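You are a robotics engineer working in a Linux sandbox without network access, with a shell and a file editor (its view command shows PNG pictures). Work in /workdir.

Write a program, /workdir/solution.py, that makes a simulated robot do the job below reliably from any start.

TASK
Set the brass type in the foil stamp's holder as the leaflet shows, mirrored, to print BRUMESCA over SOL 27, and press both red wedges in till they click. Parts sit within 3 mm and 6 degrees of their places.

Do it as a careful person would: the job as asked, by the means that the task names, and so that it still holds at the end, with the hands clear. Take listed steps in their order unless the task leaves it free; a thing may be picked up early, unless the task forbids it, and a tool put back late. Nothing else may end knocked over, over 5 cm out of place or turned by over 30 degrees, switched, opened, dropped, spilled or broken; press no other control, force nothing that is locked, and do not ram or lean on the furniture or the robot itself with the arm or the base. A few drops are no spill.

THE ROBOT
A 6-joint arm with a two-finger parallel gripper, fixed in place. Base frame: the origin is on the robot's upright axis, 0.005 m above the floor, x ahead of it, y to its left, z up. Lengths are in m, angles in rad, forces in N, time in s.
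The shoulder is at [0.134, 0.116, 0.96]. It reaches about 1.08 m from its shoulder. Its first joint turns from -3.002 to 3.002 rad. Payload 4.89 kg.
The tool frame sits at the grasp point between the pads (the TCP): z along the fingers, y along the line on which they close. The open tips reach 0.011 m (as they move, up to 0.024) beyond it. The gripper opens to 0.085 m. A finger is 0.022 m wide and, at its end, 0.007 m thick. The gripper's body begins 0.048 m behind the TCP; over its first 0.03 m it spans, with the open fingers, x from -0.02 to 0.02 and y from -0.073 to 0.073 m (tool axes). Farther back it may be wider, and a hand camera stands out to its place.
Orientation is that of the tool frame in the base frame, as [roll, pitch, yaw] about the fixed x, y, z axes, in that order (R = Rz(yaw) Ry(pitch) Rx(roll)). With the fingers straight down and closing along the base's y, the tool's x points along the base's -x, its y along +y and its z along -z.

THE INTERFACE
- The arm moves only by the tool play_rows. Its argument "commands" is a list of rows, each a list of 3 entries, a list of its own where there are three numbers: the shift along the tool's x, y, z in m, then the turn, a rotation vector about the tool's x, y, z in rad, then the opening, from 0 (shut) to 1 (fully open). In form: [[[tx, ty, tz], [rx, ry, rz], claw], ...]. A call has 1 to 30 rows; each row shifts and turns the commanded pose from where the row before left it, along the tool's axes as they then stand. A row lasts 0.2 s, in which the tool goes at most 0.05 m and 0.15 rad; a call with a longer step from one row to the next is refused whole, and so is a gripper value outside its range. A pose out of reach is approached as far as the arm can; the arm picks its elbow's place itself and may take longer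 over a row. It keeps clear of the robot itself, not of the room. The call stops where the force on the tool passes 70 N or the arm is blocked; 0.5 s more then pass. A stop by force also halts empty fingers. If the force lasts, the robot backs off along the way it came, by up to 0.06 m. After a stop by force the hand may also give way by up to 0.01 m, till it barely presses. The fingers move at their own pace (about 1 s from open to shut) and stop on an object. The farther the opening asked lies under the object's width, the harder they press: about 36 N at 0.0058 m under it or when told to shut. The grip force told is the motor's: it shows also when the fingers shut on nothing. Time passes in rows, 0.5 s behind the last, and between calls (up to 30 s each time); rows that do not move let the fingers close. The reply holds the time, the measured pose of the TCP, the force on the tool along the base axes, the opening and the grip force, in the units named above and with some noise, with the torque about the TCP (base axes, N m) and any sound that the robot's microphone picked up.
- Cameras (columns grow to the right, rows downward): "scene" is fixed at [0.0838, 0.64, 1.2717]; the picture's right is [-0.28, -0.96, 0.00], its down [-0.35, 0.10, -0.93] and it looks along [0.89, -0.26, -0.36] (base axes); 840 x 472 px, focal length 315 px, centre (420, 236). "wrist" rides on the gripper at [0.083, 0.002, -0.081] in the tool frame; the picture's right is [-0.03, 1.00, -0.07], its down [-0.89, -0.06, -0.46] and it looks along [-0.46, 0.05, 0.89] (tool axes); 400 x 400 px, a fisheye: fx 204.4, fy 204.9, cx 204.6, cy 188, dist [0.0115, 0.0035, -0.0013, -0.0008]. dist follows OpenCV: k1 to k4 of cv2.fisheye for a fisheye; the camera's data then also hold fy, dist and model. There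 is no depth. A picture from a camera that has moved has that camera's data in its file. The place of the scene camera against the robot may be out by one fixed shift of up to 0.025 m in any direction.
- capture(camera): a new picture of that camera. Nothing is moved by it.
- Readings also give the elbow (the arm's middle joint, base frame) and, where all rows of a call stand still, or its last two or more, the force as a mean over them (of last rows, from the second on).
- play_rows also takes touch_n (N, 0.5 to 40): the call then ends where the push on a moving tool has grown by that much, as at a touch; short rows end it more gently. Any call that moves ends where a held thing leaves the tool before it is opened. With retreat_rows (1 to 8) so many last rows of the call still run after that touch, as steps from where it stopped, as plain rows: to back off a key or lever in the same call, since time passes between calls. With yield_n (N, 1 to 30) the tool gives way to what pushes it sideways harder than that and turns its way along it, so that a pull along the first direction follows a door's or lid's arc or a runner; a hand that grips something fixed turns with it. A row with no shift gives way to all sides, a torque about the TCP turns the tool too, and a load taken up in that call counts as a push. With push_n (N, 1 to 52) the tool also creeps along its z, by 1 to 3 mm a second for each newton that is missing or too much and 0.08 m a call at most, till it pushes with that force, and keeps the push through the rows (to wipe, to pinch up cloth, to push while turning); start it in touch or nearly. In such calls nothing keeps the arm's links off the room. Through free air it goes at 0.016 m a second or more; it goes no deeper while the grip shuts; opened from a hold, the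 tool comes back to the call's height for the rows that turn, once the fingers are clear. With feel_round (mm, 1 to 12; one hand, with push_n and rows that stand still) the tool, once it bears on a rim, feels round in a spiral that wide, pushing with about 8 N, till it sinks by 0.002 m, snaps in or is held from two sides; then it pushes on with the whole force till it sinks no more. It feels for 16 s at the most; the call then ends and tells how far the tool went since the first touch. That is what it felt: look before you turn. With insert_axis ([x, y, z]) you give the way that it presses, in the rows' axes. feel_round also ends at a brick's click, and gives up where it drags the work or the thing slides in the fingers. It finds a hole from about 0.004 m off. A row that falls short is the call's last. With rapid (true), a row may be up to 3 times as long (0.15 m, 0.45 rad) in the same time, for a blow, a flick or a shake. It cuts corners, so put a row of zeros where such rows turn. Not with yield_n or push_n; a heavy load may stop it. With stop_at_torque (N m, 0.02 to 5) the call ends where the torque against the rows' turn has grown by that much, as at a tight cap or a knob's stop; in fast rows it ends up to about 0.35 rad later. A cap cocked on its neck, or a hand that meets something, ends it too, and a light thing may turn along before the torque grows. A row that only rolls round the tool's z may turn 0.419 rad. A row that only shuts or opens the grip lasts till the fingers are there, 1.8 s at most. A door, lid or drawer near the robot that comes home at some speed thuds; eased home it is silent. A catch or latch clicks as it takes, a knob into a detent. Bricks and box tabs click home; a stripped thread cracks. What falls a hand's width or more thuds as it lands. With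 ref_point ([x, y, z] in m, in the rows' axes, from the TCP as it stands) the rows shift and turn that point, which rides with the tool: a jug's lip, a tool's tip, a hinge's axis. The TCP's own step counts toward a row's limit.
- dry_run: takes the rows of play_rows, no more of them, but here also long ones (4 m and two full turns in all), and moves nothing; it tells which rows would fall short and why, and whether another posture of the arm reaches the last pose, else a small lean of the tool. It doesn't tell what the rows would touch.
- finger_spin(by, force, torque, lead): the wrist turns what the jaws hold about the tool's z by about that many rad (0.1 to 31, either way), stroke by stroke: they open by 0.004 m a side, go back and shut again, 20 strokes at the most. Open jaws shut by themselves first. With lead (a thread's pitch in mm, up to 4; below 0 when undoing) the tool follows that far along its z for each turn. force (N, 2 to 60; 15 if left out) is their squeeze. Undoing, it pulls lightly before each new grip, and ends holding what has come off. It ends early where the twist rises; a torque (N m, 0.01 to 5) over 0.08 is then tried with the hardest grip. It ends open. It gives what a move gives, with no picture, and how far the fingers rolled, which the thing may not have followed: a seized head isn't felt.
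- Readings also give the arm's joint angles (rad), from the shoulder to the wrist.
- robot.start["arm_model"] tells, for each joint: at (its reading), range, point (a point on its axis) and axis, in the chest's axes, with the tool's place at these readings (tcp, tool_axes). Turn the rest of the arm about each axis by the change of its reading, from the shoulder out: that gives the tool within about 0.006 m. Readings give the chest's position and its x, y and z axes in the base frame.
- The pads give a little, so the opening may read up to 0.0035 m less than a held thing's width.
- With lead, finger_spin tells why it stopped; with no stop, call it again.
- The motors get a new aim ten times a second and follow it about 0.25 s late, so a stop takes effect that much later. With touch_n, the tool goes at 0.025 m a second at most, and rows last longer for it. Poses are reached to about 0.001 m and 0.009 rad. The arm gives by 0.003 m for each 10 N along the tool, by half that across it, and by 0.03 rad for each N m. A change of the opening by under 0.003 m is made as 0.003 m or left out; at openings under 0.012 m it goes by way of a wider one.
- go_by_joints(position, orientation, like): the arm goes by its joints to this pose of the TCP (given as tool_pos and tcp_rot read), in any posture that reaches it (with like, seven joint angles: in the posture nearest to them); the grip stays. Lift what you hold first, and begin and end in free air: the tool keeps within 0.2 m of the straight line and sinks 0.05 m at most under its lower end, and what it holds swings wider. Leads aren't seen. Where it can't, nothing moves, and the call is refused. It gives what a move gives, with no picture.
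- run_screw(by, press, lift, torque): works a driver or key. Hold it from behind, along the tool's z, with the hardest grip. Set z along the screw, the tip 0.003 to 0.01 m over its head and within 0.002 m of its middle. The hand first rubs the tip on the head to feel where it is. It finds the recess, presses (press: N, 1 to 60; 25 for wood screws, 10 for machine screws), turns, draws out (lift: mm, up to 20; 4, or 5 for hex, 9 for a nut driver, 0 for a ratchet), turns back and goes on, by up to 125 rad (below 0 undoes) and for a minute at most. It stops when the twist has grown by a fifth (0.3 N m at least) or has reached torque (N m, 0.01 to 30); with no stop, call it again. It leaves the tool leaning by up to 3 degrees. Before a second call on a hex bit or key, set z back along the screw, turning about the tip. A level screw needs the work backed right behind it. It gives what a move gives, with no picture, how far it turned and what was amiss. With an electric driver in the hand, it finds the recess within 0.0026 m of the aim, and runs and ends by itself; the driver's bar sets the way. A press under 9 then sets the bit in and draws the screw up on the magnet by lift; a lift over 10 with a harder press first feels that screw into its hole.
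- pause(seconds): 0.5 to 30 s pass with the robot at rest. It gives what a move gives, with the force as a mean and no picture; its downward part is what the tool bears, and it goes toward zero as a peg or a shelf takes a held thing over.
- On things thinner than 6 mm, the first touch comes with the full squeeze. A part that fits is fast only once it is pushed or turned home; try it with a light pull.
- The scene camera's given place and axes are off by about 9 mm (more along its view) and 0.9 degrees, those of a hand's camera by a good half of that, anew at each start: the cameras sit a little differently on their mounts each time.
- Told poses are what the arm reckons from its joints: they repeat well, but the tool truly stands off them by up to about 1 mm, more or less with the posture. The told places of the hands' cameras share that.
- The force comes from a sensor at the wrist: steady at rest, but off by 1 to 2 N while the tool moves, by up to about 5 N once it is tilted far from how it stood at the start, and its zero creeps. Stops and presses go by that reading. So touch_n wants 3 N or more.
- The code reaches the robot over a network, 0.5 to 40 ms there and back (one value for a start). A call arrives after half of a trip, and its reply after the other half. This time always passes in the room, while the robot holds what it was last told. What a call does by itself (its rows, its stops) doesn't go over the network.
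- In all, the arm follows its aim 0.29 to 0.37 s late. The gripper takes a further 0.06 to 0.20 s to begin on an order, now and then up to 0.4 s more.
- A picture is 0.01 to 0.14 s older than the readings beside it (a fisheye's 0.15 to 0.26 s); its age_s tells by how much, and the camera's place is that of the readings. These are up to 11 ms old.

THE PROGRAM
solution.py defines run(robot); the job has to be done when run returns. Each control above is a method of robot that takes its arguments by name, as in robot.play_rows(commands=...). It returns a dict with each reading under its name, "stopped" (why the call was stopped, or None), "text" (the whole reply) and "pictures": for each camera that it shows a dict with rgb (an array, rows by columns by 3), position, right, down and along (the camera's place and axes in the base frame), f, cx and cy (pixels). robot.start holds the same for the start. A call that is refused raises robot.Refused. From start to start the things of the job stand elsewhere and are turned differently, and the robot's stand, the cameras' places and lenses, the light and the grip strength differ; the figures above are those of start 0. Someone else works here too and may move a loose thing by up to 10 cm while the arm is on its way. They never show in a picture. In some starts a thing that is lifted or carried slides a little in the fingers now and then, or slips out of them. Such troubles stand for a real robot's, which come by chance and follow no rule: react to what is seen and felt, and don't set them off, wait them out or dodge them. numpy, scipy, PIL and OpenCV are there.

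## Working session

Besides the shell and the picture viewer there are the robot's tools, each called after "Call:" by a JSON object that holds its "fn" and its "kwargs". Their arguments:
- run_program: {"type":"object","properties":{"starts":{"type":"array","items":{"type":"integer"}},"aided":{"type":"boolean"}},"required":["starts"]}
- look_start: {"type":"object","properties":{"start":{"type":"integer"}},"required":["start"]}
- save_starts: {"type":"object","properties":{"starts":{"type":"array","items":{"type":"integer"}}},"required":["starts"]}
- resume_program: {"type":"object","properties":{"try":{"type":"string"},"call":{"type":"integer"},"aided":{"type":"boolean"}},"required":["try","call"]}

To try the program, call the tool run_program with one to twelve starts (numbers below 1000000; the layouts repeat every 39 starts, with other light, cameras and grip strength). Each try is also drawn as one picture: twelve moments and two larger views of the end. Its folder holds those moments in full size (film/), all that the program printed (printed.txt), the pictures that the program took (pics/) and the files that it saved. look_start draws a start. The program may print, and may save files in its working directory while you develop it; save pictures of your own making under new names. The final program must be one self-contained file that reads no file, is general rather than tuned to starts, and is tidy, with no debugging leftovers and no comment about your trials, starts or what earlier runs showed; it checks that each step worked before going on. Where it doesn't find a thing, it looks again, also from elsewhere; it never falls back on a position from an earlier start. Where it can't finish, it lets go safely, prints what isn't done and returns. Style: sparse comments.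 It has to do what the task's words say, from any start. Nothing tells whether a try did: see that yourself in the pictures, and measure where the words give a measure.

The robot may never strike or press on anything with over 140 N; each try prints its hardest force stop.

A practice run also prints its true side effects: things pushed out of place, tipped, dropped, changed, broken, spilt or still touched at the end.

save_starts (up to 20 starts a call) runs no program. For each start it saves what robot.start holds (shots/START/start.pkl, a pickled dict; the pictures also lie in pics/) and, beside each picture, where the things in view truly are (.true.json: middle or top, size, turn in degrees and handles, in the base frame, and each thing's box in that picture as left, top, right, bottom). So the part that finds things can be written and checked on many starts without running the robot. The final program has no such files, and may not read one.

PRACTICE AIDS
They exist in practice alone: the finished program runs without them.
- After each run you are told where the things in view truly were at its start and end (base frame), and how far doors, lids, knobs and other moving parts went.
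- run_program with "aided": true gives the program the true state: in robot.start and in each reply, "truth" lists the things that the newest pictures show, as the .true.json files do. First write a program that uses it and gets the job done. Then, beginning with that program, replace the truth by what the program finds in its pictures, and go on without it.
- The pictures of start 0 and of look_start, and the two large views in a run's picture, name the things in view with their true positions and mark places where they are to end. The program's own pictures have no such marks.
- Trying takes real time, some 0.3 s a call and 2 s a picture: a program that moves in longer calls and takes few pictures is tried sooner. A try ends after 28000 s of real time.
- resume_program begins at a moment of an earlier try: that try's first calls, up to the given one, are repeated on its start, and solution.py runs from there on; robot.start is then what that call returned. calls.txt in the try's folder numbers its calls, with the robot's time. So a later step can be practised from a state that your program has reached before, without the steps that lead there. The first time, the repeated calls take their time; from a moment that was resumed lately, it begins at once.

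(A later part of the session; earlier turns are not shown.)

```bash
cd /workdir && cut -c1-170 runs/025*/notes.txt | head -50
```

```text
holder [ 0.6783  0.4036  0.7405 -0.7067] [-0.007   0.0019  0.0044 -0.0011  0.0034 -0.0038] [  0.  127.5   0. ]
  SURVEY #7 (-0.02, 0.21) 17
  sits #8 0 NO 
  sits #9 0 NO 
  sits #10 0 NO 
  sits #11 0 NO 
    carve #16 brass 13.5 [-19.    0.1  26. ] [1, 2, 2]
  inspect #16 slug ASKEW [-19.    0.1  26. ] [0. 0. 1.] [('letter m slug', [1.9, 2.0, 1.5], 114)] 19
  take [ 0.42  0.62  0.79 -0.    0.   -0.57] ROUGH skew 0.0 w 18.0 24.8 room 3.5 grip 38.3
    carve #23 brass 11.2 [-11.6  29.1  29. ] [1, 2, 2]
  inspect #23 slug ASKEW [-11.6  29.1  29. ] [0. 0. 1.] [('letter e slug', [1.4, -0.7, 2.5], 67)] 20
  take [ 0.43  0.65  0.79 -0.    0.    1.29] ROUGH skew 0.0 w 18.0 23.9 room 8.0 grip 38.8
    carve #30 brass 9.5 [13.4 18.5 29. ] [1, 2, 2]
  inspect #30 slug ASKEW [13.4 18.5 29. ] [0. 0. 1.] [('letter u slug', [-4.5, -0.0, 2.5], 65)] 20
  take [ 0.39  0.65  0.79 -0.    0.    1.5 ] ROUGH skew 0.0 w 18.0 26.5 room 4.1 grip 38.4
  inspect #33 None  [11.5 26.9 12. ] None [] 17
    carve #38 brass 11.5 [47.5 24.9 29. ] [1, 2, 2]
  inspect #38 slug ASKEW [47.5 24.9 29. ] [0. 0. 1.] [('letter r slug', [0.5, -2.3, 5.5], 0)] 19
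  take [ 0.37  0.66  0.79 -0.    0.    2.07] ROUGH skew 0.0 w 18.0 19.9 room 5.0 grip 39.3
  inspect #41 None  [54.8 41.2 12. ] None [] 18
    carve #46 brass 9.9 [62.8 26.3 29. ] [1, 2, 2]
  inspect #46 slug ASKEW [62.8 26.3 29. ] [0. 0. 1.] [('letter b slug', [0.1, -0.1, 5.5], 0)] 18
  take [ 0.34  0.67  0.79 -0.    0.   -2.68] ROUGH skew 0.0 w 18.0 16.0 room 5.0 grip 38.7
== 0 B 608.1
  inspect #52 slug  [  55.9 -106.1    8. ] [-1.  0.  0.] [('letter m slug', [-0.0, 0.6, 0.5], 90)] 18
  take [ 0.41  0.62  0.77  0.27 -0.4  -2.17]  skew 0.0 w 20.0 19.9 room 4.3 grip 29.9
== 0 B 642.0
  inspect #55 M  [  42.2 -104.    12. ] [0. 0. 1.] [('letter m slug', [-0.2, 0.1, 0.5], 0)] 18
  inspect #56 R  [161.3  30.2  12. ] [0. 0. 1.] [('letter r slug', [0.6, -0.2, 0.5], 0)] 18
  inspect #57 B  [ 102.7 -149.4   12. ] [0. 0. 1.] [('letter b slug', [0.4, 0.3, 0.5], 0)] 18
  take [ 0.15  0.52  0.78 -0.    0.   -0.93]  skew 0.0 w 20.0 19.9 room 13.4 grip 29.8
  insert #59 seat [[-2.6, -0.1, 0.2]] 
== 1 R 672.1
  inspect #61 R  [161.   30.3  12. ] [0. 0. 1.] [('letter r slug', [0.4, 0.1, 0.5], 0)] 17
  take [ 0.24  0.71  0.78 -0.    0.   -0.95]  skew 0.0 w 20.0 12.4 room 13.4 grip 0.1
  SAYS #62 R: it did not lift [155.8  30.3  85.1] 684.0 f[-0.5, 0.2, -0.1] w0.0124 stopped in row 4: the held thing left the tool; the commanded pose is 
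== 1 R 688.5
  inspect #65 R  [159.8  29.7  12. ] [0. 0. 1.] [('letter r slug', [0.1, 0.4, 0.5], 0)] 17
  take [ 0.24  0.71  0.78 -0.    0.   -0.99]  skew 0.0 w 20.0 19.9 room 13.4 grip 30.3
  insert #67 seat [[-3.5, 0.3, 0.2]] 
== 2 U 713.1
  inspect #74 slug  [-37.5  88.1   8. ] [-1.  0.  0.] [('letter s slug', [-0.0, -0.0, 0.5], 90)] 16
  take [ 0.56  0.61  0.77 -0.42 -0.24 -0.48]  skew -0.39 w 20.0 19.9 room 3.8 grip 30.7
== 2 U 753.2
  inspect #77 S  [  87.2 -149.5   12. ] [0. 0. 1.] [('letter s slug', [0.5, 0.4, 0.5], 0)] 16
  inspect #80 blank  [-72.7  79.    9. ] [0. 0. 1.] [('blank slug', [0.3, -0.1, 0.5], 0)] 16
  inspect #87 slug  [134.2 -97.    8. ] [-1.  0.  0.] [('letter u slug', [-0.6, -0.3, 0.5], 90)] 16
  take [ 0.13  0.47  0.77 -0.47  0.08  0.15]  skew 0.0 w 20.0 12.8 room 4.3 grip 0.0
  SAYS #88 U: it did not lift [ 128.9 -105.5   85.4] 792.6 f[0.7, 1.4, 0.9] w0.0128 stopped in row 4: the held thing left the tool; the commanded pose is 
== 2 U 797.7
```

```bash
cd /workdir && tail -n +50 runs/025*/notes.txt | grep -v "==\|carve\|insert #" | sed -e 's/ slug'"'"'/'"'"'/; s/letter //; s/  */ /g' | cut -c1-110 | head -120
```

```text
 inspect #94 None [135. -96.4 12. ] None [('u', [0.4, 0.6, 2.5], 90)] 16
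 SURVEY #100 (0.04, 0.19) 16
 inspect #104 blank [135. -96. 10.] [0. 1. 0.] [('u', [0.7, 0.9, 0.5], 90)] 16
 inspect #107 blank [-72.8 79.1 9. ] [0. 0. 1.] [('blank', [0.3, 0.0, 0.5], 0)] 16
 inspect #113 slug [ -92.4 -104.8 10. ] [ 0. -1. 0.] [('e', [1.0, -0.0, 0.5], 90)] 16
 take [0.41 0.62 0.77 0.47 0.11 2.93] skew 0.0 w 16.0 16.0 room 4.1 grip 32.6
 inspect #116 E [ -91.5 -104.8 12. ] [0. 0. 1.] [('e', [-0.3, -0.7, 0.5], 0)] 16
 SURVEY #122 (0.04, 0.19) 16
 inspect #125 blank [-72.9 78.4 9. ] [0. 0. 1.] [('blank', [-0.2, -0.4, 0.5], 0)] 16
 inspect #126 2 [103.9 90.1 12. ] [0. 0. 1.] [('figure two', [0.8, -0.3, 0.5], 0)] 16
 SURVEY #132 (-0.06, 0.18) 16
 inspect #135 blank [-72.9 78.9 9. ] [0. 0. 1.] [('blank', [0.1, -0.0, 0.5], 0)] 16
 take [ 0.65 0.63 0.77 -0.31 -0.37 -0.85] skew 0.0 w 16.0 16.0 room 3.1 grip 26.1
 inspect #141 blank [-135.4 -152.4 10. ] [0. 1. 0.] [('blank', [0.4, -0.4, 0.5], 90)] 16
 SURVEY #147 (0.04, 0.19) 16
 SURVEY #153 (-0.06, 0.18) 16
 inspect #157 blank [-135.3 -152.7 10. ] [0. 1. 0.] [('blank', [0.2, -0.6, 0.5], 90)] 16
 track #158 [ 1.4 -0.6 0. ]
 take [ 0.68 0.53 0.77 0.27 -0.4 -2.19] skew 0.0 w 16.0 16.0 room 4.1 grip 26.0
 inspect #163 blank [-137.6 -150.2 9. ] [0. 0. 1.] [('blank', [0.1, -0.2, 0.5], 0)] 16
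 SURVEY #169 (0.04, 0.19) 16
 SURVEY #175 (-0.06, 0.18) 16
 inspect #176 A [-114.2 49.7 12. ] [0. 0. 1.] [('a', [-0.3, -0.4, 0.5], 0)] 16
 inspect #177 4 [264.9 0.9 12. ] [0. 0. 1.] [('figure four', [0.3, -0.8, 0.5], 0)] 16
 inspect #181 blank [-137.8 -150.3 9. ] [0. 0. 1.] [('blank', [-0.1, -0.2, 0.5], 0)] 16
 take [ 0.69 0.53 0.77 0.27 -0.4 -2.2 ] skew 0.0 w 16.0 16.0 room 4.1 grip 25.0
 SAYS #182 U: it has slipped out of the fingers [-149.4 -142.4 85.2] 1127.8 f[-2.2, 0.3, 0.3] w0.0084 stopped 
 SURVEY #190 (0.04, 0.19) 16
 SURVEY #196 (-0.06, 0.18) 16
 inspect #197 S [-170.5 -75.3 12. ] [0. 0. 1.] [('s', [-0.2, 0.1, 0.5], 0)] 16
 SURVEY #203 (-0.12, 0.22) 16
 inspect #204 O [ -18.3 -115. 12. ] [0. 0. 1.] [('o', [0.7, 0.0, 0.5], 0)] 16
 inspect #205 E [-86. -85.5 12. ] [0. 0. 1.] [('e', [0.4, -0.6, 0.5], 0)] 16
 inspect #209 None [135.8 -96.8 12. ] [0. 1. 0.] [('u', [0.7, -0.1, 2.5], 90)] 16
 inspect #210 C [-183.6 30.4 12. ] [0. 0. 1.] [('c', [0.4, -0.0, 0.5], 0)] 16
 inspect #211 L [-328.1 205.5 12. ] [0. 0. 1.] [('l', [0.3, -1.1, 0.5], 0)] 16
 inspect #212 7 [203.6 -15.8 12. ] [0. 0. 1.] [('figure seven', [-0.1, -0.6, 0.5], 0)] 16
 inspect #213 P [-333.6 -14.1 12. ] [0. 0. 1.] [('p', [0.5, -0.5, 0.5], 0)] 16
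 inspect #214 M [ 42. -104.6 12. ] [0. 0. 1.] [('m', [-0.7, -0.2, 0.5], 0)] 16
 inspect #215 A [-113.7 49.5 12. ] [0. 0. 1.] [('a', [-0.1, -0.9, 0.5], 0)] 16
 inspect #216 2 [103.7 89.7 12. ] [0. 0. 1.] [('figure two', [0.4, -0.5, 0.5], 0)] 16
 inspect #219 blank [ -91.8 -116.9 8. ] [-1. 0. 0.] [('blank', [-0.5, 0.4, 0.5], 90)] 16
 take [ 0.58 0.41 0.77 -0.38 -0.3 -0.63] skew 0.39 w 20.0 38.0 room 2.6 grip 0.1
 SAYS #220 U: the fingers did not close on it squarely [-102.7 -123.9 29.1] 1244.2 f[0.6, 1.5, 1.8] w0.038 
 inspect #224 blank [ -91.2 -116.6 8. ] [-1. 0. 0.] [('blank', [0.2, -0.9, 0.5], 90)] 16
 SURVEY #230 (0.04, 0.19) 16
 inspect #234 blank [133.8 -95.7 10. ] [0. 1. 0.] [('u', [-0.1, 1.9, 0.5], 90)] 16
 SURVEY #240 (-0.06, 0.18) 16
 SURVEY #246 (-0.12, 0.22) 16
 inspect #249 blank [ -91.8 -116.1 9. ] [0. 0. 1.] [('blank', [0.1, -0.0, 1.5], 90)] 16
 track #250 [ 0.8 -1.8 0. ]
 take [ 0.29 0.38 0.77 -0.36 0.33 0.71] skew 0.0 w 16.0 18.1 room 4.1 grip 33.9
 inspect #255 blank [ -73.6 -150.8 10. ] [0. 1. 0.] [('blank', [-0.6, -0.2, 0.5], 90)] 16
 SURVEY #261 (0.04, 0.19) 16
 SURVEY #267 (-0.06, 0.18) 16
 inspect #271 blank [ -73.6 -150.7 10. ] [0. 1. 0.] [('blank', [-0.5, -0.2, 0.5], 90)] 16
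 take [ 0.32 0.34 0.77 -0.46 0.15 0.29] skew 0.0 w 16.0 16.0 room 4.1 grip 25.4
 inspect #277 blank [ -78.3 -150.9 9. ] [0. 0. 1.] [('blank', [-0.2, -0.3, 0.5], 0)] 16
 SURVEY #283 (0.04, 0.19) 16
 SURVEY #289 (-0.06, 0.18) 16
 inspect #293 blank [ -78. -150.9 9. ] [0. 0. 1.] [('blank', [-0.0, -0.5, 0.5], 0)] 16
 SURVEY #299 (-0.12, 0.22) 16
 inspect #303 blank [ -78.2 -150.6 9. ] [0. 0. 1.] [('blank', [-0.0, -0.1, 0.5], 0)] 16
 inspect #307 blank [133.7 -95.4 10. ] [0. 1. 0.] [('u', [0.0, 2.2, 0.5], 90)] 16
 track #308 [ 1.2 -1.1 0. ]
 take [ 0.34 0.61 0.77 0.03 -0.48 -1.64] skew 0.0 w 16.0 16.0 room 4.1 grip 26.0
 inspect #312 slug [131.2 -89.5 12. ] [ 0. 0. -1.] [('u', [-0.1, -0.6, 0.5], 180)] 16
 take [-0.01 0.54 0.77 -0.06 0.48 1.44] skew 0.0 w 16.0 16.0 room 4.1 grip 25.4
 SAYS #313 U: it has slipped out of the fingers [114.9 -86.3 84.5] 1566.0 f[-0.8, 2.1, 0.8] w0.0092 stopped in
 inspect #320 slug [131.5 -90.3 10. ] [ 0. -1. 0.] [('u', [-0.3, -0.5, 0.5], 90)] 16
 take [0.02 0.64 0.77 0.3 0.38 2.26] skew 0.0 w 16.0 16.0 room 4.1 grip 32.1
 inspect #323 U [132.2 -89.4 12. ] [0. 0. 1.] [('u', [-0.3, 0.8, 0.5], 0)] 16
 take [ 0.17 0.59 0.78 -0. 0. 0.48] skew 0.0 w 20.0 19.9 room 13.4 grip 29.6
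 inspect #327 M [ 42.1 -104.2 12. ] [0. 0. 1.] [('m', [-0.4, 0.1, 0.5], 0)] 15
 take [ 0.26 0.54 0.78 -0. 0. 1.17] skew 0.0 w 20.0 19.9 room 13.4 grip 30.2
 inspect #331 E [-86.2 -84.8 12. ] [0. 0. 1.] [('e', [0.6, 0.1, 0.5], 0)] 14
 take [ 0.46 0.53 0.78 -0. 0. 0.04] skew 0.0 w 20.0 19.9 room 11.5 grip 29.6
 SAYS #332 E: it has slipped out of the fingers [-37.7 -11.8 84.1] 1680.3 f[-0.5, 0.5, -0.1] w0.0128 stopped i
 inspect #339 slug ASKEW [-50.7 -1.3 27.5] [0. 0. 1.] [('e', [-0.1, 0.6, 4.0], 180)] 14
 take [ 0.49 0.69 0.78 0.28 -0.1 -2.81] ROUGH skew 0.0 w 18.0 19.9 room 2.9 grip 39.2
 inspect #345 slug [ 43.3 -104.6 12. ] [ 0. 0. -1.] [('e', [0.2, -0.0, 0.5], 180)] 14
 take [ 0.22 0.42 0.77 -0.47 0.1 0.19] skew 0.0 w 16.0 16.0 room 4.1 grip 32.0
 inspect #352 slug [ 41.9 -104.4 10. ] [0. 1. 0.] [('e', [-0.6, 0.0, 0.5], 90)] 14
 take [ 0.39 0.47 0.77 -0.37 -0.32 -0.69] skew 0.0 w 16.0 16.0 room 4.1 grip 25.2
 inspect #355 E [ 41.6 -104.4 12. ] [0. 0. 1.] [('e', [0.1, 0.2, 0.5], 0)] 14
 take [ 0.26 0.54 0.78 -0. 0. 0.96] skew 0.0 w 20.0 19.9 room 13.4 grip 30.0
 inspect #359 S [ 87.4 -149.6 12. ] [0. 0. 1.] [('s', [0.6, 0.2, 0.5], 0)] 13
 take [ 0.17 0.52 0.78 -0. 0. 1.42] skew 0.0 w 20.0 19.9 room 13.4 grip 29.6
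 inspect #363 C [-184.1 29.9 12. ] [0. 0. 1.] [('c', [-0.3, -0.1, 0.5], 0)] 12
 take [ 0.66 0.63 0.78 -0. 0. 1.11] skew 0.0 w 20.0 19.9 room 13.4 grip 29.9
 SAYS #366 reached [-108.6 27.1 81.9] 1868.7 f[0.1, 0.3, 0.3] w0.0399 
END 1868.7 367 95
```

```bash
cd /workdir && ls dev && wc -l dev/p*.py && cat dev/build.sh && cat dev/p9_job.py
```

```text
base0.py
build.sh
collect.py
devlog.py
ed.py
exp1.py
exp2.py
exp3.py
exp4.py
exp5.py
feas.py
fin.py
find0.py
fitgeom.py
gather.py
glyphs0.py
holders.pkl
lay.py
layouts.pkl
ld.py
leaf.pkl
lib.py
mc.py
mcplot.py
mkres.sh
p0_head.py
p1_arm.py
p2_cam.py
p3_holder.py
p4_type.py
p5_solid.py
p6_survey.py
p7_bench.py
p8_plan.py
p9_job.py
prof.py
shapefit.pkl
shapefit.py
shapes.pkl
shapes.py
state.py
sum.sh
util.py
   10 dev/p0_head.py
  151 dev/p1_arm.py
  162 dev/p2_cam.py
  166 dev/p3_holder.py
  107 dev/p4_type.py
   72 dev/p5_solid.py
   80 dev/p6_survey.py
  236 dev/p7_bench.py
  154 dev/p8_plan.py
  479 dev/p9_job.py
    7 dev/prof.py
 1624 total
#!/bin/bash
cd /workdir
python3 - "$@" <<'P'
import sys,glob
parts=sorted(glob.glob('dev/p[0-9]*.py'))
txt=[open(p).read().rstrip('\n') for p in parts]
lib=txt[0]+'\n\n'+'\n\n\n'.join(txt[1:])+'\n'
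open('dev/lib.py','w').write(lib)
open('solution.py','w').write(lib+''.join('\n\n'+open(p).read() for p in sys.argv[1:]))
P
python3 -m py_compile solution.py
LINES = ([*"BRUMESCA", WEDGE], [*"SOL", BLANK, *"27", WEDGE])
PITCH = 0.0162
SLOTS = [(sort, np.array([((len(line) - 1) / 2 - i) * PITCH, y, PLATE[2] + rest_height(sort, np.eye(3))]))
         for line, (y, _) in zip(LINES, CHANNELS) for i, sort in enumerate(line)]
LOOKING = 0.04


def may_be(part, sort):
    return part.sort == sort or (part.sort == SLUG and (sort != BLANK or part.askew))


class Searcher:
    """Moves the camera over the bench and works out what lies there."""

    def __init__(self, rig):
        self.rig, self.arm = rig, rig.arm
        self.bench = Bench(rig.arm, rig.holder, rig.leaflet)
        self.held = self.hold = self.held_width = None

    def travel(self, p, R, rest=0):
        poses = self.bench.route((p, R), self.held)
        if self.arm.play(poses + poses[-1:] * rest):
            raise Trouble("it has slipped out of the fingers" if self.held and not self.holding() else "the arm was stopped")

    def holding(self):
        return self.held is not None and self.arm.width > max(self.held_width - 0.0055, 0.006)

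    def follow_held(self):
        self.held.p, self.held.R = self.arm.p + self.arm.R @ self.hold[0], self.arm.R @ self.hold[1]

    def look(self, p, R):
        self.travel(p, R, rest=2)
        view = self.rig.picture()
        if self.held:
            self.follow_held()
        self.bench.update(view, self.held)
        return view

    def look_at(self, target, offset):
        camera, bench = self.rig.camera, self.bench
        self.arm.opening = LOOKING
        clear = camera.clear_of_hand(LOOKING, 0.003)
        around = grid(target, np.eye(3), 3, 3, 0.022).reshape(-1, 3)
        for eye, R in bench.vantage(target, offset):
            p = eye - R @ camera.place
            p[2] = max(p[2], bench.level + 0.068)
            in_view = map_coordinates(clear, camera.pixels((around - p) @ R).T[::-1], order=0).all()
            if in_view and bench.gap(p, R, LOOKING) > 0.008:
                return self.look(p, R)
        return None

    def look_down(self, target, attempt=0):
        return self.look_at(target, turn(2, 2.4 * attempt) @ [0.03 * (attempt > 0), 0, 0.13])

    def survey(self, y, height):
        """Looks along the bench's front, and into the corners on both sides of the leaflet."""
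        bench = self.bench
        middle = bench.local(bench.leaflet[:3])[0] / 2
        for place in ((middle + 0.31, y + 0.2), (0.29, y), (0.1, y), (-0.1, y), (-0.3, y), (middle - 0.32, y + 0.2)):
            self.look_at(bench.point(*place, 0.012), bench.axes @ [0, -0.05, height])

    def likeness(self, part, sort):
        """How promising a patch looks as a part of this sort."""
        if part.sort:
            score = 1.0 if may_be(part, sort) else (0.28 - 0.02 * part.moves) * (part.sort in (BLANK, SLUG))
        elif sort == WEDGE:
            score = 0.8
        else:
            if part.readings is None:
                part.readings = read_face(part.view, part.p + FIELD * UP, shifts=10)
            best = part.readings[0][0]
            score = max([2 * r[0] - best for r in part.readings if r[3] == sort] + [min(1.15 - best, 0.55)])
        return score - 0.1 * norm(self.bench.local(part.p)) - 0.08 * part.failures

    def inspect(self, part):
        """Looks at a part from close by to find its sort and pose."""
        bench, failures = self.bench, part.failures
        part.sort, part.askew, part.failures = None, False, failures + 1
        top = self.look_down(part.p, failures)
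        if top is None:
            return
        beside = bench.beside_holder(part.p)
        if beside > 0.005 and not self.read_type(part, top) and part in bench.loose:
            self.read_shape(part, top)
        if part.sort is None and part in bench.loose and (beside < 0.008 + 0.008 * failures or failures > 1):
            self.read_askew(part, top)
        if part.sort:
            part.failures = failures
            bench.forget(part, 0.014)
            bench.loose.append(part)

    def read_type(self, part, top):
        if part.colour == "brass":
            face = np.array([*part.p[:2], self.bench.level + rest_height(SLUG, np.eye(3)) + FIELD])
            score, middle, R, sort = read_face(top, face, shifts=10)[0]
            if score > 0.78:
                part.sort, part.p, part.R = sort, middle - FIELD * UP, R
        return part.sort

    def side_views(self, p, yaw):
        """Slanting views from both ends of a heading, the robot's end first."""
        side = turn(2, yaw)[:, 0]
        side = side * np.sign(side @ (self.arm.shoulder - p))
        for offset in (0.12 * side, -0.12 * side, turn(2, 0.6) @ side * 0.1):
            view = self.look_at(p, offset + 0.13 * UP)
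            if view is not None:
                yield view

    def read_shape(self, part, top):
        bench, sorts = self.bench, [WEDGE] if part.colour == "red" else [BLANK, SLUG]
        p, yaw = square_up(bench.single_out(top, part), sorts[0], np.array([*part.p[:2], bench.level + 0.009]))
        poses = resting_poses(sorts, p, yaw, bench.level)
        fits = [[fit_solid(top, *pose) for pose in poses]]
        for quarter in (0, np.pi / 2):
            tries = []
            for view in self.side_views(p, yaw + quarter):
                bench.single_out(view, part)
                tries.append([fit_solid(view, *pose) for pose in poses])
                if min(fit[0] for fit in tries[-1]) < 0.5:
                    break
            fits += sorted(tries, key=lambda row: min(fit[0] for fit in row))[:1]
        misfits, middles = (np.array([[fit[k] for fit in row] for row in fits]) for k in (0, 1))
        weights = np.maximum(misfits.min(axis=1), 0.3) ** -2
        scatter = norm(middles - np.average(middles, axis=0, weights=weights), axis=2)
        best = np.argmin(weights @ (misfits + 200 * np.minimum(scatter, 0.004)))
        good = [row[best] for row in fits if row[best][0] < 0.65 + 0.1 * (part.failures > 1)]
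        if len(good) >= 2 and all(norm(fit[1] - good[0][1]) < 0.005 for fit in good):
            part.sort, (_, part.p, part.R) = poses[best][0], good[0]
            if part.sort == SLUG and abs(part.R[2, 2]) < 0.5:
                self.find_face(part)

    def find_face(self, part):
        """Settles at which end a toppled slug has its letter: the other one is plain."""
        middle, axis = part.p - 0.00075 * part.R[:, 2], part.R[:, 2]
        contrast = {1: 0.1, -1: 0.1}
        for view in self.side_views(middle, heading(axis)):
            end = int(np.sign((view.eye - middle) @ axis))
            contrast[end] = np.log(view.sample(view.grey, grid(middle + end * 0.01125 * axis, part.R, 9, 12, 0.001))[0] + 10).std()
            if contrast[end] < 0.08:
                break
        if contrast[-1] > contrast[1]:
            part.p, part.R = 2 * middle - part.p, part.R @ turn(0, np.pi)

    def read_askew(self, part, top):
        """The rough place of a part that lies on or against the holder: where all views leave room for one."""
        bench = self.bench
        groups = [[top]] + [list(islice(self.side_views(part.p, bench.holder[3] + yaw), 2)) for yaw in (0, np.pi / 2)]
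        radius, p = bench.carve(groups, part)
        if radius < 0.004:
            bench.forget(part)
        else:
            part.sort, shape = (WEDGE, WEDGE) if part.colour == "red" else (SLUG, BLANK)
            part.p, part.R, part.askew = p, turn(2, square_up(top, shape, p)[1]), True

    def find(self, sort):
        """The next part to handle for a sort: one of that sort, or a toppled slug that may be."""
        for looks, least, sweep in ((3, 0.45, None), (8, 0.3, (0.04, 0.19)), (12, 0.2, (-0.06, 0.18)), (25, -1, (-0.12, 0.22))):
            if sweep:
                self.survey(*sweep)
            tried = []
            for _ in range(looks):
                parts = [part for part in self.bench.loose if part.colour == colour_of(sort) and part not in tried]
                part = max(parts, key=lambda part: self.likeness(part, sort), default=None)
                if part is None or self.likeness(part, sort) < least:
                    break
                tried.append(part)
                self.inspect(part)
                if may_be(part, sort):
                    return part
                if least < 0.3 and part.sort in (BLANK, SLUG) and part.moves < 3:
                    # The blank and a slug on its face look alike until they are laid over.
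                    part.sort, part.R = SLUG, part.R @ turn(0, np.pi * (part.R[2, 2] > 0.5))
                    part.p[2] = self.bench.level + rest_height(SLUG, part.R)
                    return part
        raise Missing("it is not to be seen")


class Setter(Searcher):
    """Fills the slots in their order and locks each line."""

    def __init__(self, rig):
        super().__init__(rig)
        self.locked = self.clicks_before = 0

    def track(self, view, part, turning=True):
        """Where a part is now, given about where it should be; None if it is not there."""
        if part.sort in STROKES:
            score, middle, _ = fit_face(view, part.sort, part.p + FIELD * part.R[:, 2], part.R)
            if score > 0.7:
                return middle - FIELD * part.R[:, 2]
        else:
            misfit, p, _ = fit_solid(view, part.sort, part.p, part.R, turning)
            if misfit < 0.7:
                return p
        errors, seen = outline_errors(view, part.sort, part.p, part.R)
        return part.p if np.sum(seen & (abs(errors) < 2.5)) >= 0.35 * seen.sum() else None

    def rise(self):
        return self.arm.go(above(self.bench, self.arm.aim_p), step=0.015)

    def sight(self, part, p, R):
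        """Goes above a pose and checks that the part is still there; returns how far off it seems."""
        view = self.look(above(self.bench, p), R)
        middle = part.p if part.askew else self.track(self.bench.single_out(view, part), part)
        if middle is None or norm(middle - part.p) > 0.004:
            raise Trouble("it is no longer where it was seen")
        return middle - part.p

    def take(self, part, grasp):
        arm = self.arm
        arm.opening = grasp.opening
        goal = grasp.p + 0.5 * self.sight(part, grasp.p, grasp.R) - 0.5 * ROOM * part.askew * UP
        resting = arm.force
        for _ in range(3):
            met = arm.reach(goal, grasp.R, step=0.003, touch_n=6)
            if not met or norm(arm.force - resting) > 3:
                break
        if met:
            if arm.p[2] > goal[2] + 0.004:
                raise Trouble("the fingers met something on the way down")
            arm.shift(0.001 * UP)
        middle, axes = hold_of(part, grasp)
        self.hold = middle + (goal - arm.p) @ grasp.R * [1, 0, 1], axes
        arm.grip(0.0 if grasp.rough else grasp.width - 0.007, rest=1)
        if arm.width < 0.008 or not (grasp.rough or -0.004 < arm.width - grasp.width < 0.003):
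            arm.grip(grasp.opening)
            raise Trouble("the fingers did not close on it squarely")
        self.held, self.held_width = part, arm.width
        if self.rise() or not self.holding():
            raise Trouble("it did not lift")

    def release(self, slack):
        self.follow_held()
        self.arm.grip(self.arm.width + slack, rest=1)
        self.held = None
        self.rise()

    def lay_aside(self, R=None):
        """Stands the held part on a free spot, with the tool tilted like R."""
        arm, bench, part = self.arm, self.bench, self.held
        opening = arm.width + SLACK
        for _ in range(3):
            goal = landing(bench, part, self.hold, levelled(arm.aim_R) if R is None else R, opening, bench.free_spots(part))
            if goal is None:
                break
            p, R = goal
            self.look(above(bench, p), R)
            if bench.gap(p, R, opening, part) > 0:
                if not arm.reach(p + 0.01 * UP, R, step=0.004, touch_n=6):
                    arm.shift(-0.022 * UP, step=0.0015, touch_n=4)
                self.release(SLACK)
                part.p[2] = bench.level + 0.011
                return
        raise Trouble("there is no room to put it down")

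    def holder_in(self, view):
        pose, agreement = fit_holder(view, self.bench.holder, firm=(300, 300, 3e4, 100))
        return pose if agreement > 0.4 and norm(pose[:2] - self.bench.holder[:2]) < 0.004 else self.bench.holder

    def insert(self, place):
        """Lowers the held part into the channel a little short of its place and slides it up to the line."""
        arm, bench, part = self.arm, self.bench, self.held
        along, across = bench.axes.T[:2]
        R = bench.axes @ self.hold[1].T
        run_in = 0.0006 if part.sort == WEDGE else 0.004
        view = self.look(above(bench, bench.point(*place) - run_in * along - R @ self.hold[0]), R)
        p = self.track(view, part, turning=False)
        if p is None or abs((p - part.p) @ along) > 0.0028 or not self.holding():
            raise Trouble("it has slid in the fingers")
        seat = from_frame(self.holder_in(view), place) - R @ self.hold[0] - 0.5 * along * ((p - part.p) @ along)
        for back, aside in ((0, 0), (0, 0.0009), (0, -0.0009), (0.0015, 0), (0.0015, 0.0018), (0.0015, -0.0018)):
            entry = seat - (run_in + back) * along + aside * across
            arm.reach(entry + 0.012 * UP, R, step=0.004, touch_n=7)
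            arm.reach(entry - 0.009 * UP, R, step=0.0016, touch_n=7)
            if arm.p[2] - seat[2] < (0.0045 if part.sort == WEDGE else 0.003):
                break
        else:
            raise Trouble("it does not go into the channel")
        if part.sort != WEDGE:
            arm.shift(0.0012 * UP)
            arm.shift(along * ((seat - arm.p) @ along + 0.0007), step=0.0016, touch_n=4)
        self.release(0.008)

    def sits(self, view, index):
        """Whether a view shows the right part, the right way round, in a slot."""
        sort, place = SLOTS[index]
        holder = self.holder_in(view)
        p, axes = from_frame(holder, place), turn(2, holder[3])
        if sort in STROKES:
            score, middle, R, read = read_face(view, p + FIELD * UP, shifts=5)[0]
            good, middle = score > 0.7 and read == sort, middle - FIELD * UP
        elif index < len(self.bench.set) - 1:
            return view.sample(view.depths["brass"], grid(p + 0.009 * UP, axes, 3, 3, 0.003))[0].mean() > 0
        else:
            others = [(part.sort, part.p, part.R) for i, part in enumerate(self.bench.set) if i != index]
            view.free = view.clear & ~self.bench.cover(view, others, 3)
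            score, middle, R = fit_solid(view, sort, p, axes)
            good = score < 0.9
        facing = R[:, 0] @ axes[:, 0]
        return good and norm(middle - p) < 0.0026 and (abs(facing) if sort in REVERSIBLE else facing) > np.cos(0.1)

    def confirm(self, index):
        views = (self.look_down(self.bench.point(*SLOTS[index][1]), attempt) for attempt in range(3))
        return any(view is not None and self.sits(view, index) for view in views)

    def proofread(self):
        """Checks the open line; from its first wrong part on, the parts count as loose again."""
        bench = self.bench
        indices = [i for i in range(self.locked, len(bench.set)) if SLOTS[i][0] != WEDGE]
        view = self.look_down(np.mean([bench.set[i].p for i in indices], axis=0)) if indices else None
        for index in indices:
            if not (view is not None and self.sits(view, index) or self.confirm(index)):
                self.unset(index)
                return False
        return True

    def unset(self, index):
        self.bench.loose += self.bench.set[index:]
        del self.bench.set[index:]

    def press(self):
        """Presses the line's wedge with the shut fingers till it clicks."""
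        arm, bench = self.arm, self.bench
        head = bench.set[-1].p - SET_BACK * bench.axes[:, 0] + (0.012 + tip_reach(0)) * UP
        R = min((pointing(bench.holder[3] + yaw) for yaw in (0, np.pi)), key=lambda R: abs(arm.posture(head, R)[5]))
        arm.opening = 0.0
        self.travel(above(bench, head), R, rest=4)
        arm.reach(head - 0.008 * UP, R, step=0.002, touch_n=4)
        if abs(arm.p[2] - head[2]) < 0.005:
            for force in (15, 28, 40, 52):
                if arm.clicks == self.clicks_before:
                    arm.play([(arm.aim_p, arm.aim_R)] * 8, push_n=force)
        arm.shift(0.04 * UP, step=0.015)
        self.rise()
        if arm.clicks == self.clicks_before:
            self.unset(len(bench.set) - 1)
            raise Trouble("it did not click")
        self.locked = len(bench.set)

    def drag(self, part, p, R, way):
        """Draws a part over the bench under the fingertips."""
        arm = self.arm
        arm.opening = 0.0
        self.sight(part, p, R)
        if arm.reach(p - 0.006 * UP, R, step=0.002, touch_n=4) and arm.p[2] < p[2] + 0.005:
            arm.shift(-0.002 * UP, rest=2)
            arm.shift(way, step=0.003, touch_n=12)
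            part.p = part.p + (arm.p - p) * [1, 1, 0]
        self.rise()

    def move(self, part):
        """Stands a part up or takes it to a free spot; one that is hard to grasp is drawn out first."""
        plan = plan_move(self.bench, part, ROOM)
        awkward = plan is None or part.failures > 2
        pull = plan_drag(self.bench, part) if awkward and not part.askew and part.moves % 3 < 2 else None
        if pull:
            self.drag(part, *pull)
        else:
            plan = plan or plan_move(self.bench, part, -0.004)
            if plan is None:
                part.moves += 1
                raise Trouble("the hand cannot get at it")
            self.take(part, plan[0])
            self.lay_aside(plan[1])
        part.moves += 1

    def clear_holder(self):
        """Takes one stray part off the holder; False if there is none."""
        bench = self.bench
        strays = [part for part in bench.loose if bench.beside_holder(part.p) < -0.005 and part.failures < 4]
        for part in sorted(strays, key=lambda part: bench.local(part.p)[0]):
            if part in bench.loose:
                self.inspect(part)
            if part in bench.loose and part.askew:
                part.failures += 1
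                self.move(part)
                part.failures = 0
                return True
        return False

    def fill_slot(self):
        """Sets the next part, or brings it a step nearer to being set."""
        bench, index = self.bench, len(self.bench.set)
        sort, place = SLOTS[index]
        part = self.find(sort)
        grasp = setting_grasp(bench, part) if part.sort == sort and part.failures < 2 else None
        try:
            self.take(part, grasp) if grasp else self.move(part)
        except Trouble:
            part.failures += 1
            raise
        part.failures = 0
        if grasp:
            self.clicks_before = self.arm.clicks
            self.insert(place)
            if self.arm.clicks == self.clicks_before and not self.confirm(index):
                raise Trouble("it does not sit in its place")
            part.p, part.R = bench.point(*place), bench.axes
            bench.set.append(part)
            bench.forget(part, 0.014)

    def recover(self):
        """Gets the hand up and empty after a setback."""
        arm, bench = self.arm, self.bench
        if self.held and not self.holding():
            self.follow_held()
            lost, self.held = self.held, None
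            bench.forget(lost)
            if lost.colour == "red":
                # A wedge that has fallen onto a red mark would pass for the mark.
                bench.loose += [Part("red", mark, lost.view) for mark in bench.marks[self.locked > 0:]
                                if norm((mark - lost.p)[:2]) < 0.08]
            self.rise()
            self.look_at(np.array([*lost.p[:2], bench.level]), 0.2 * UP)
        elif arm.p[2] < bench.level + 0.066:
            self.rise()
        if self.held:
            self.lay_aside()

    def work(self):
        steps, reason, unsettled = Counter(), "it cannot be brought into its place", False
        while self.locked < len(SLOTS):
            index = len(self.bench.set)
            steps[index] += 1
            if steps[index] > 24:
                raise Trouble(reason)
            try:
                if unsettled:
                    self.recover()
                    self.proofread()
                    unsettled = False
                elif index > self.locked and SLOTS[index - 1][0] == WEDGE:
                    if self.proofread():
                        self.press()
                elif not self.clear_holder():
                    self.fill_slot()
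            except (Trouble, self.rig.robot.Refused) as trouble:
                reason, unsettled = str(trouble), True
                self.bench.setbacks += 1
                print(f"{SLOTS[min(index, len(SLOTS) - 1)][0]}: {reason}")
                steps[index] += 4 * isinstance(trouble, Missing)

    def final_check(self):
        """Reads both locked lines once more."""
        view = self.look_at(self.bench.point(0, 0, 0.02), 0.14 * UP)
        wrong = [sort for index, (sort, _) in enumerate(SLOTS)
                 if sort != WEDGE and not (view is not None and self.sits(view, index) or self.confirm(index))]
        if wrong:
            raise Trouble(f"{', '.join(wrong)} cannot be read in the locked lines")

    def put_down(self):
        """Empties the hand on a free spot or, failing that, on whatever is under it."""
        try:
            self.recover()
        except (Trouble, self.rig.robot.Refused):
            if self.holding():
                self.arm.shift((self.bench.level + 0.02 - self.arm.p[2]) * UP, step=0.002, touch_n=4)
                self.release(SLACK)


def run(robot):
    rig, setter = Rig(robot), None
    try:
        views = rig.locate()
        setter = Setter(rig)
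        for view in views:
            setter.bench.update(view)
        setter.survey(-0.02, 0.21)
        setter.work()
        setter.final_check()
        print("Both lines are set and locked.")
    except (Trouble, robot.Refused) as trouble:
        done, locked = (len(setter.bench.set), setter.locked) if setter else (0, 0)
        print(f"Not done: {trouble}.")
        print("Still to set:", ", ".join(sort for sort, _ in SLOTS[done:]) or "nothing")
        print("Wedges still to press:", sum(sort == WEDGE for sort, _ in SLOTS[locked:]))
        if setter:
            setter.put_down()
    rig.arm.shift(0.08 * UP, rest=1)
```

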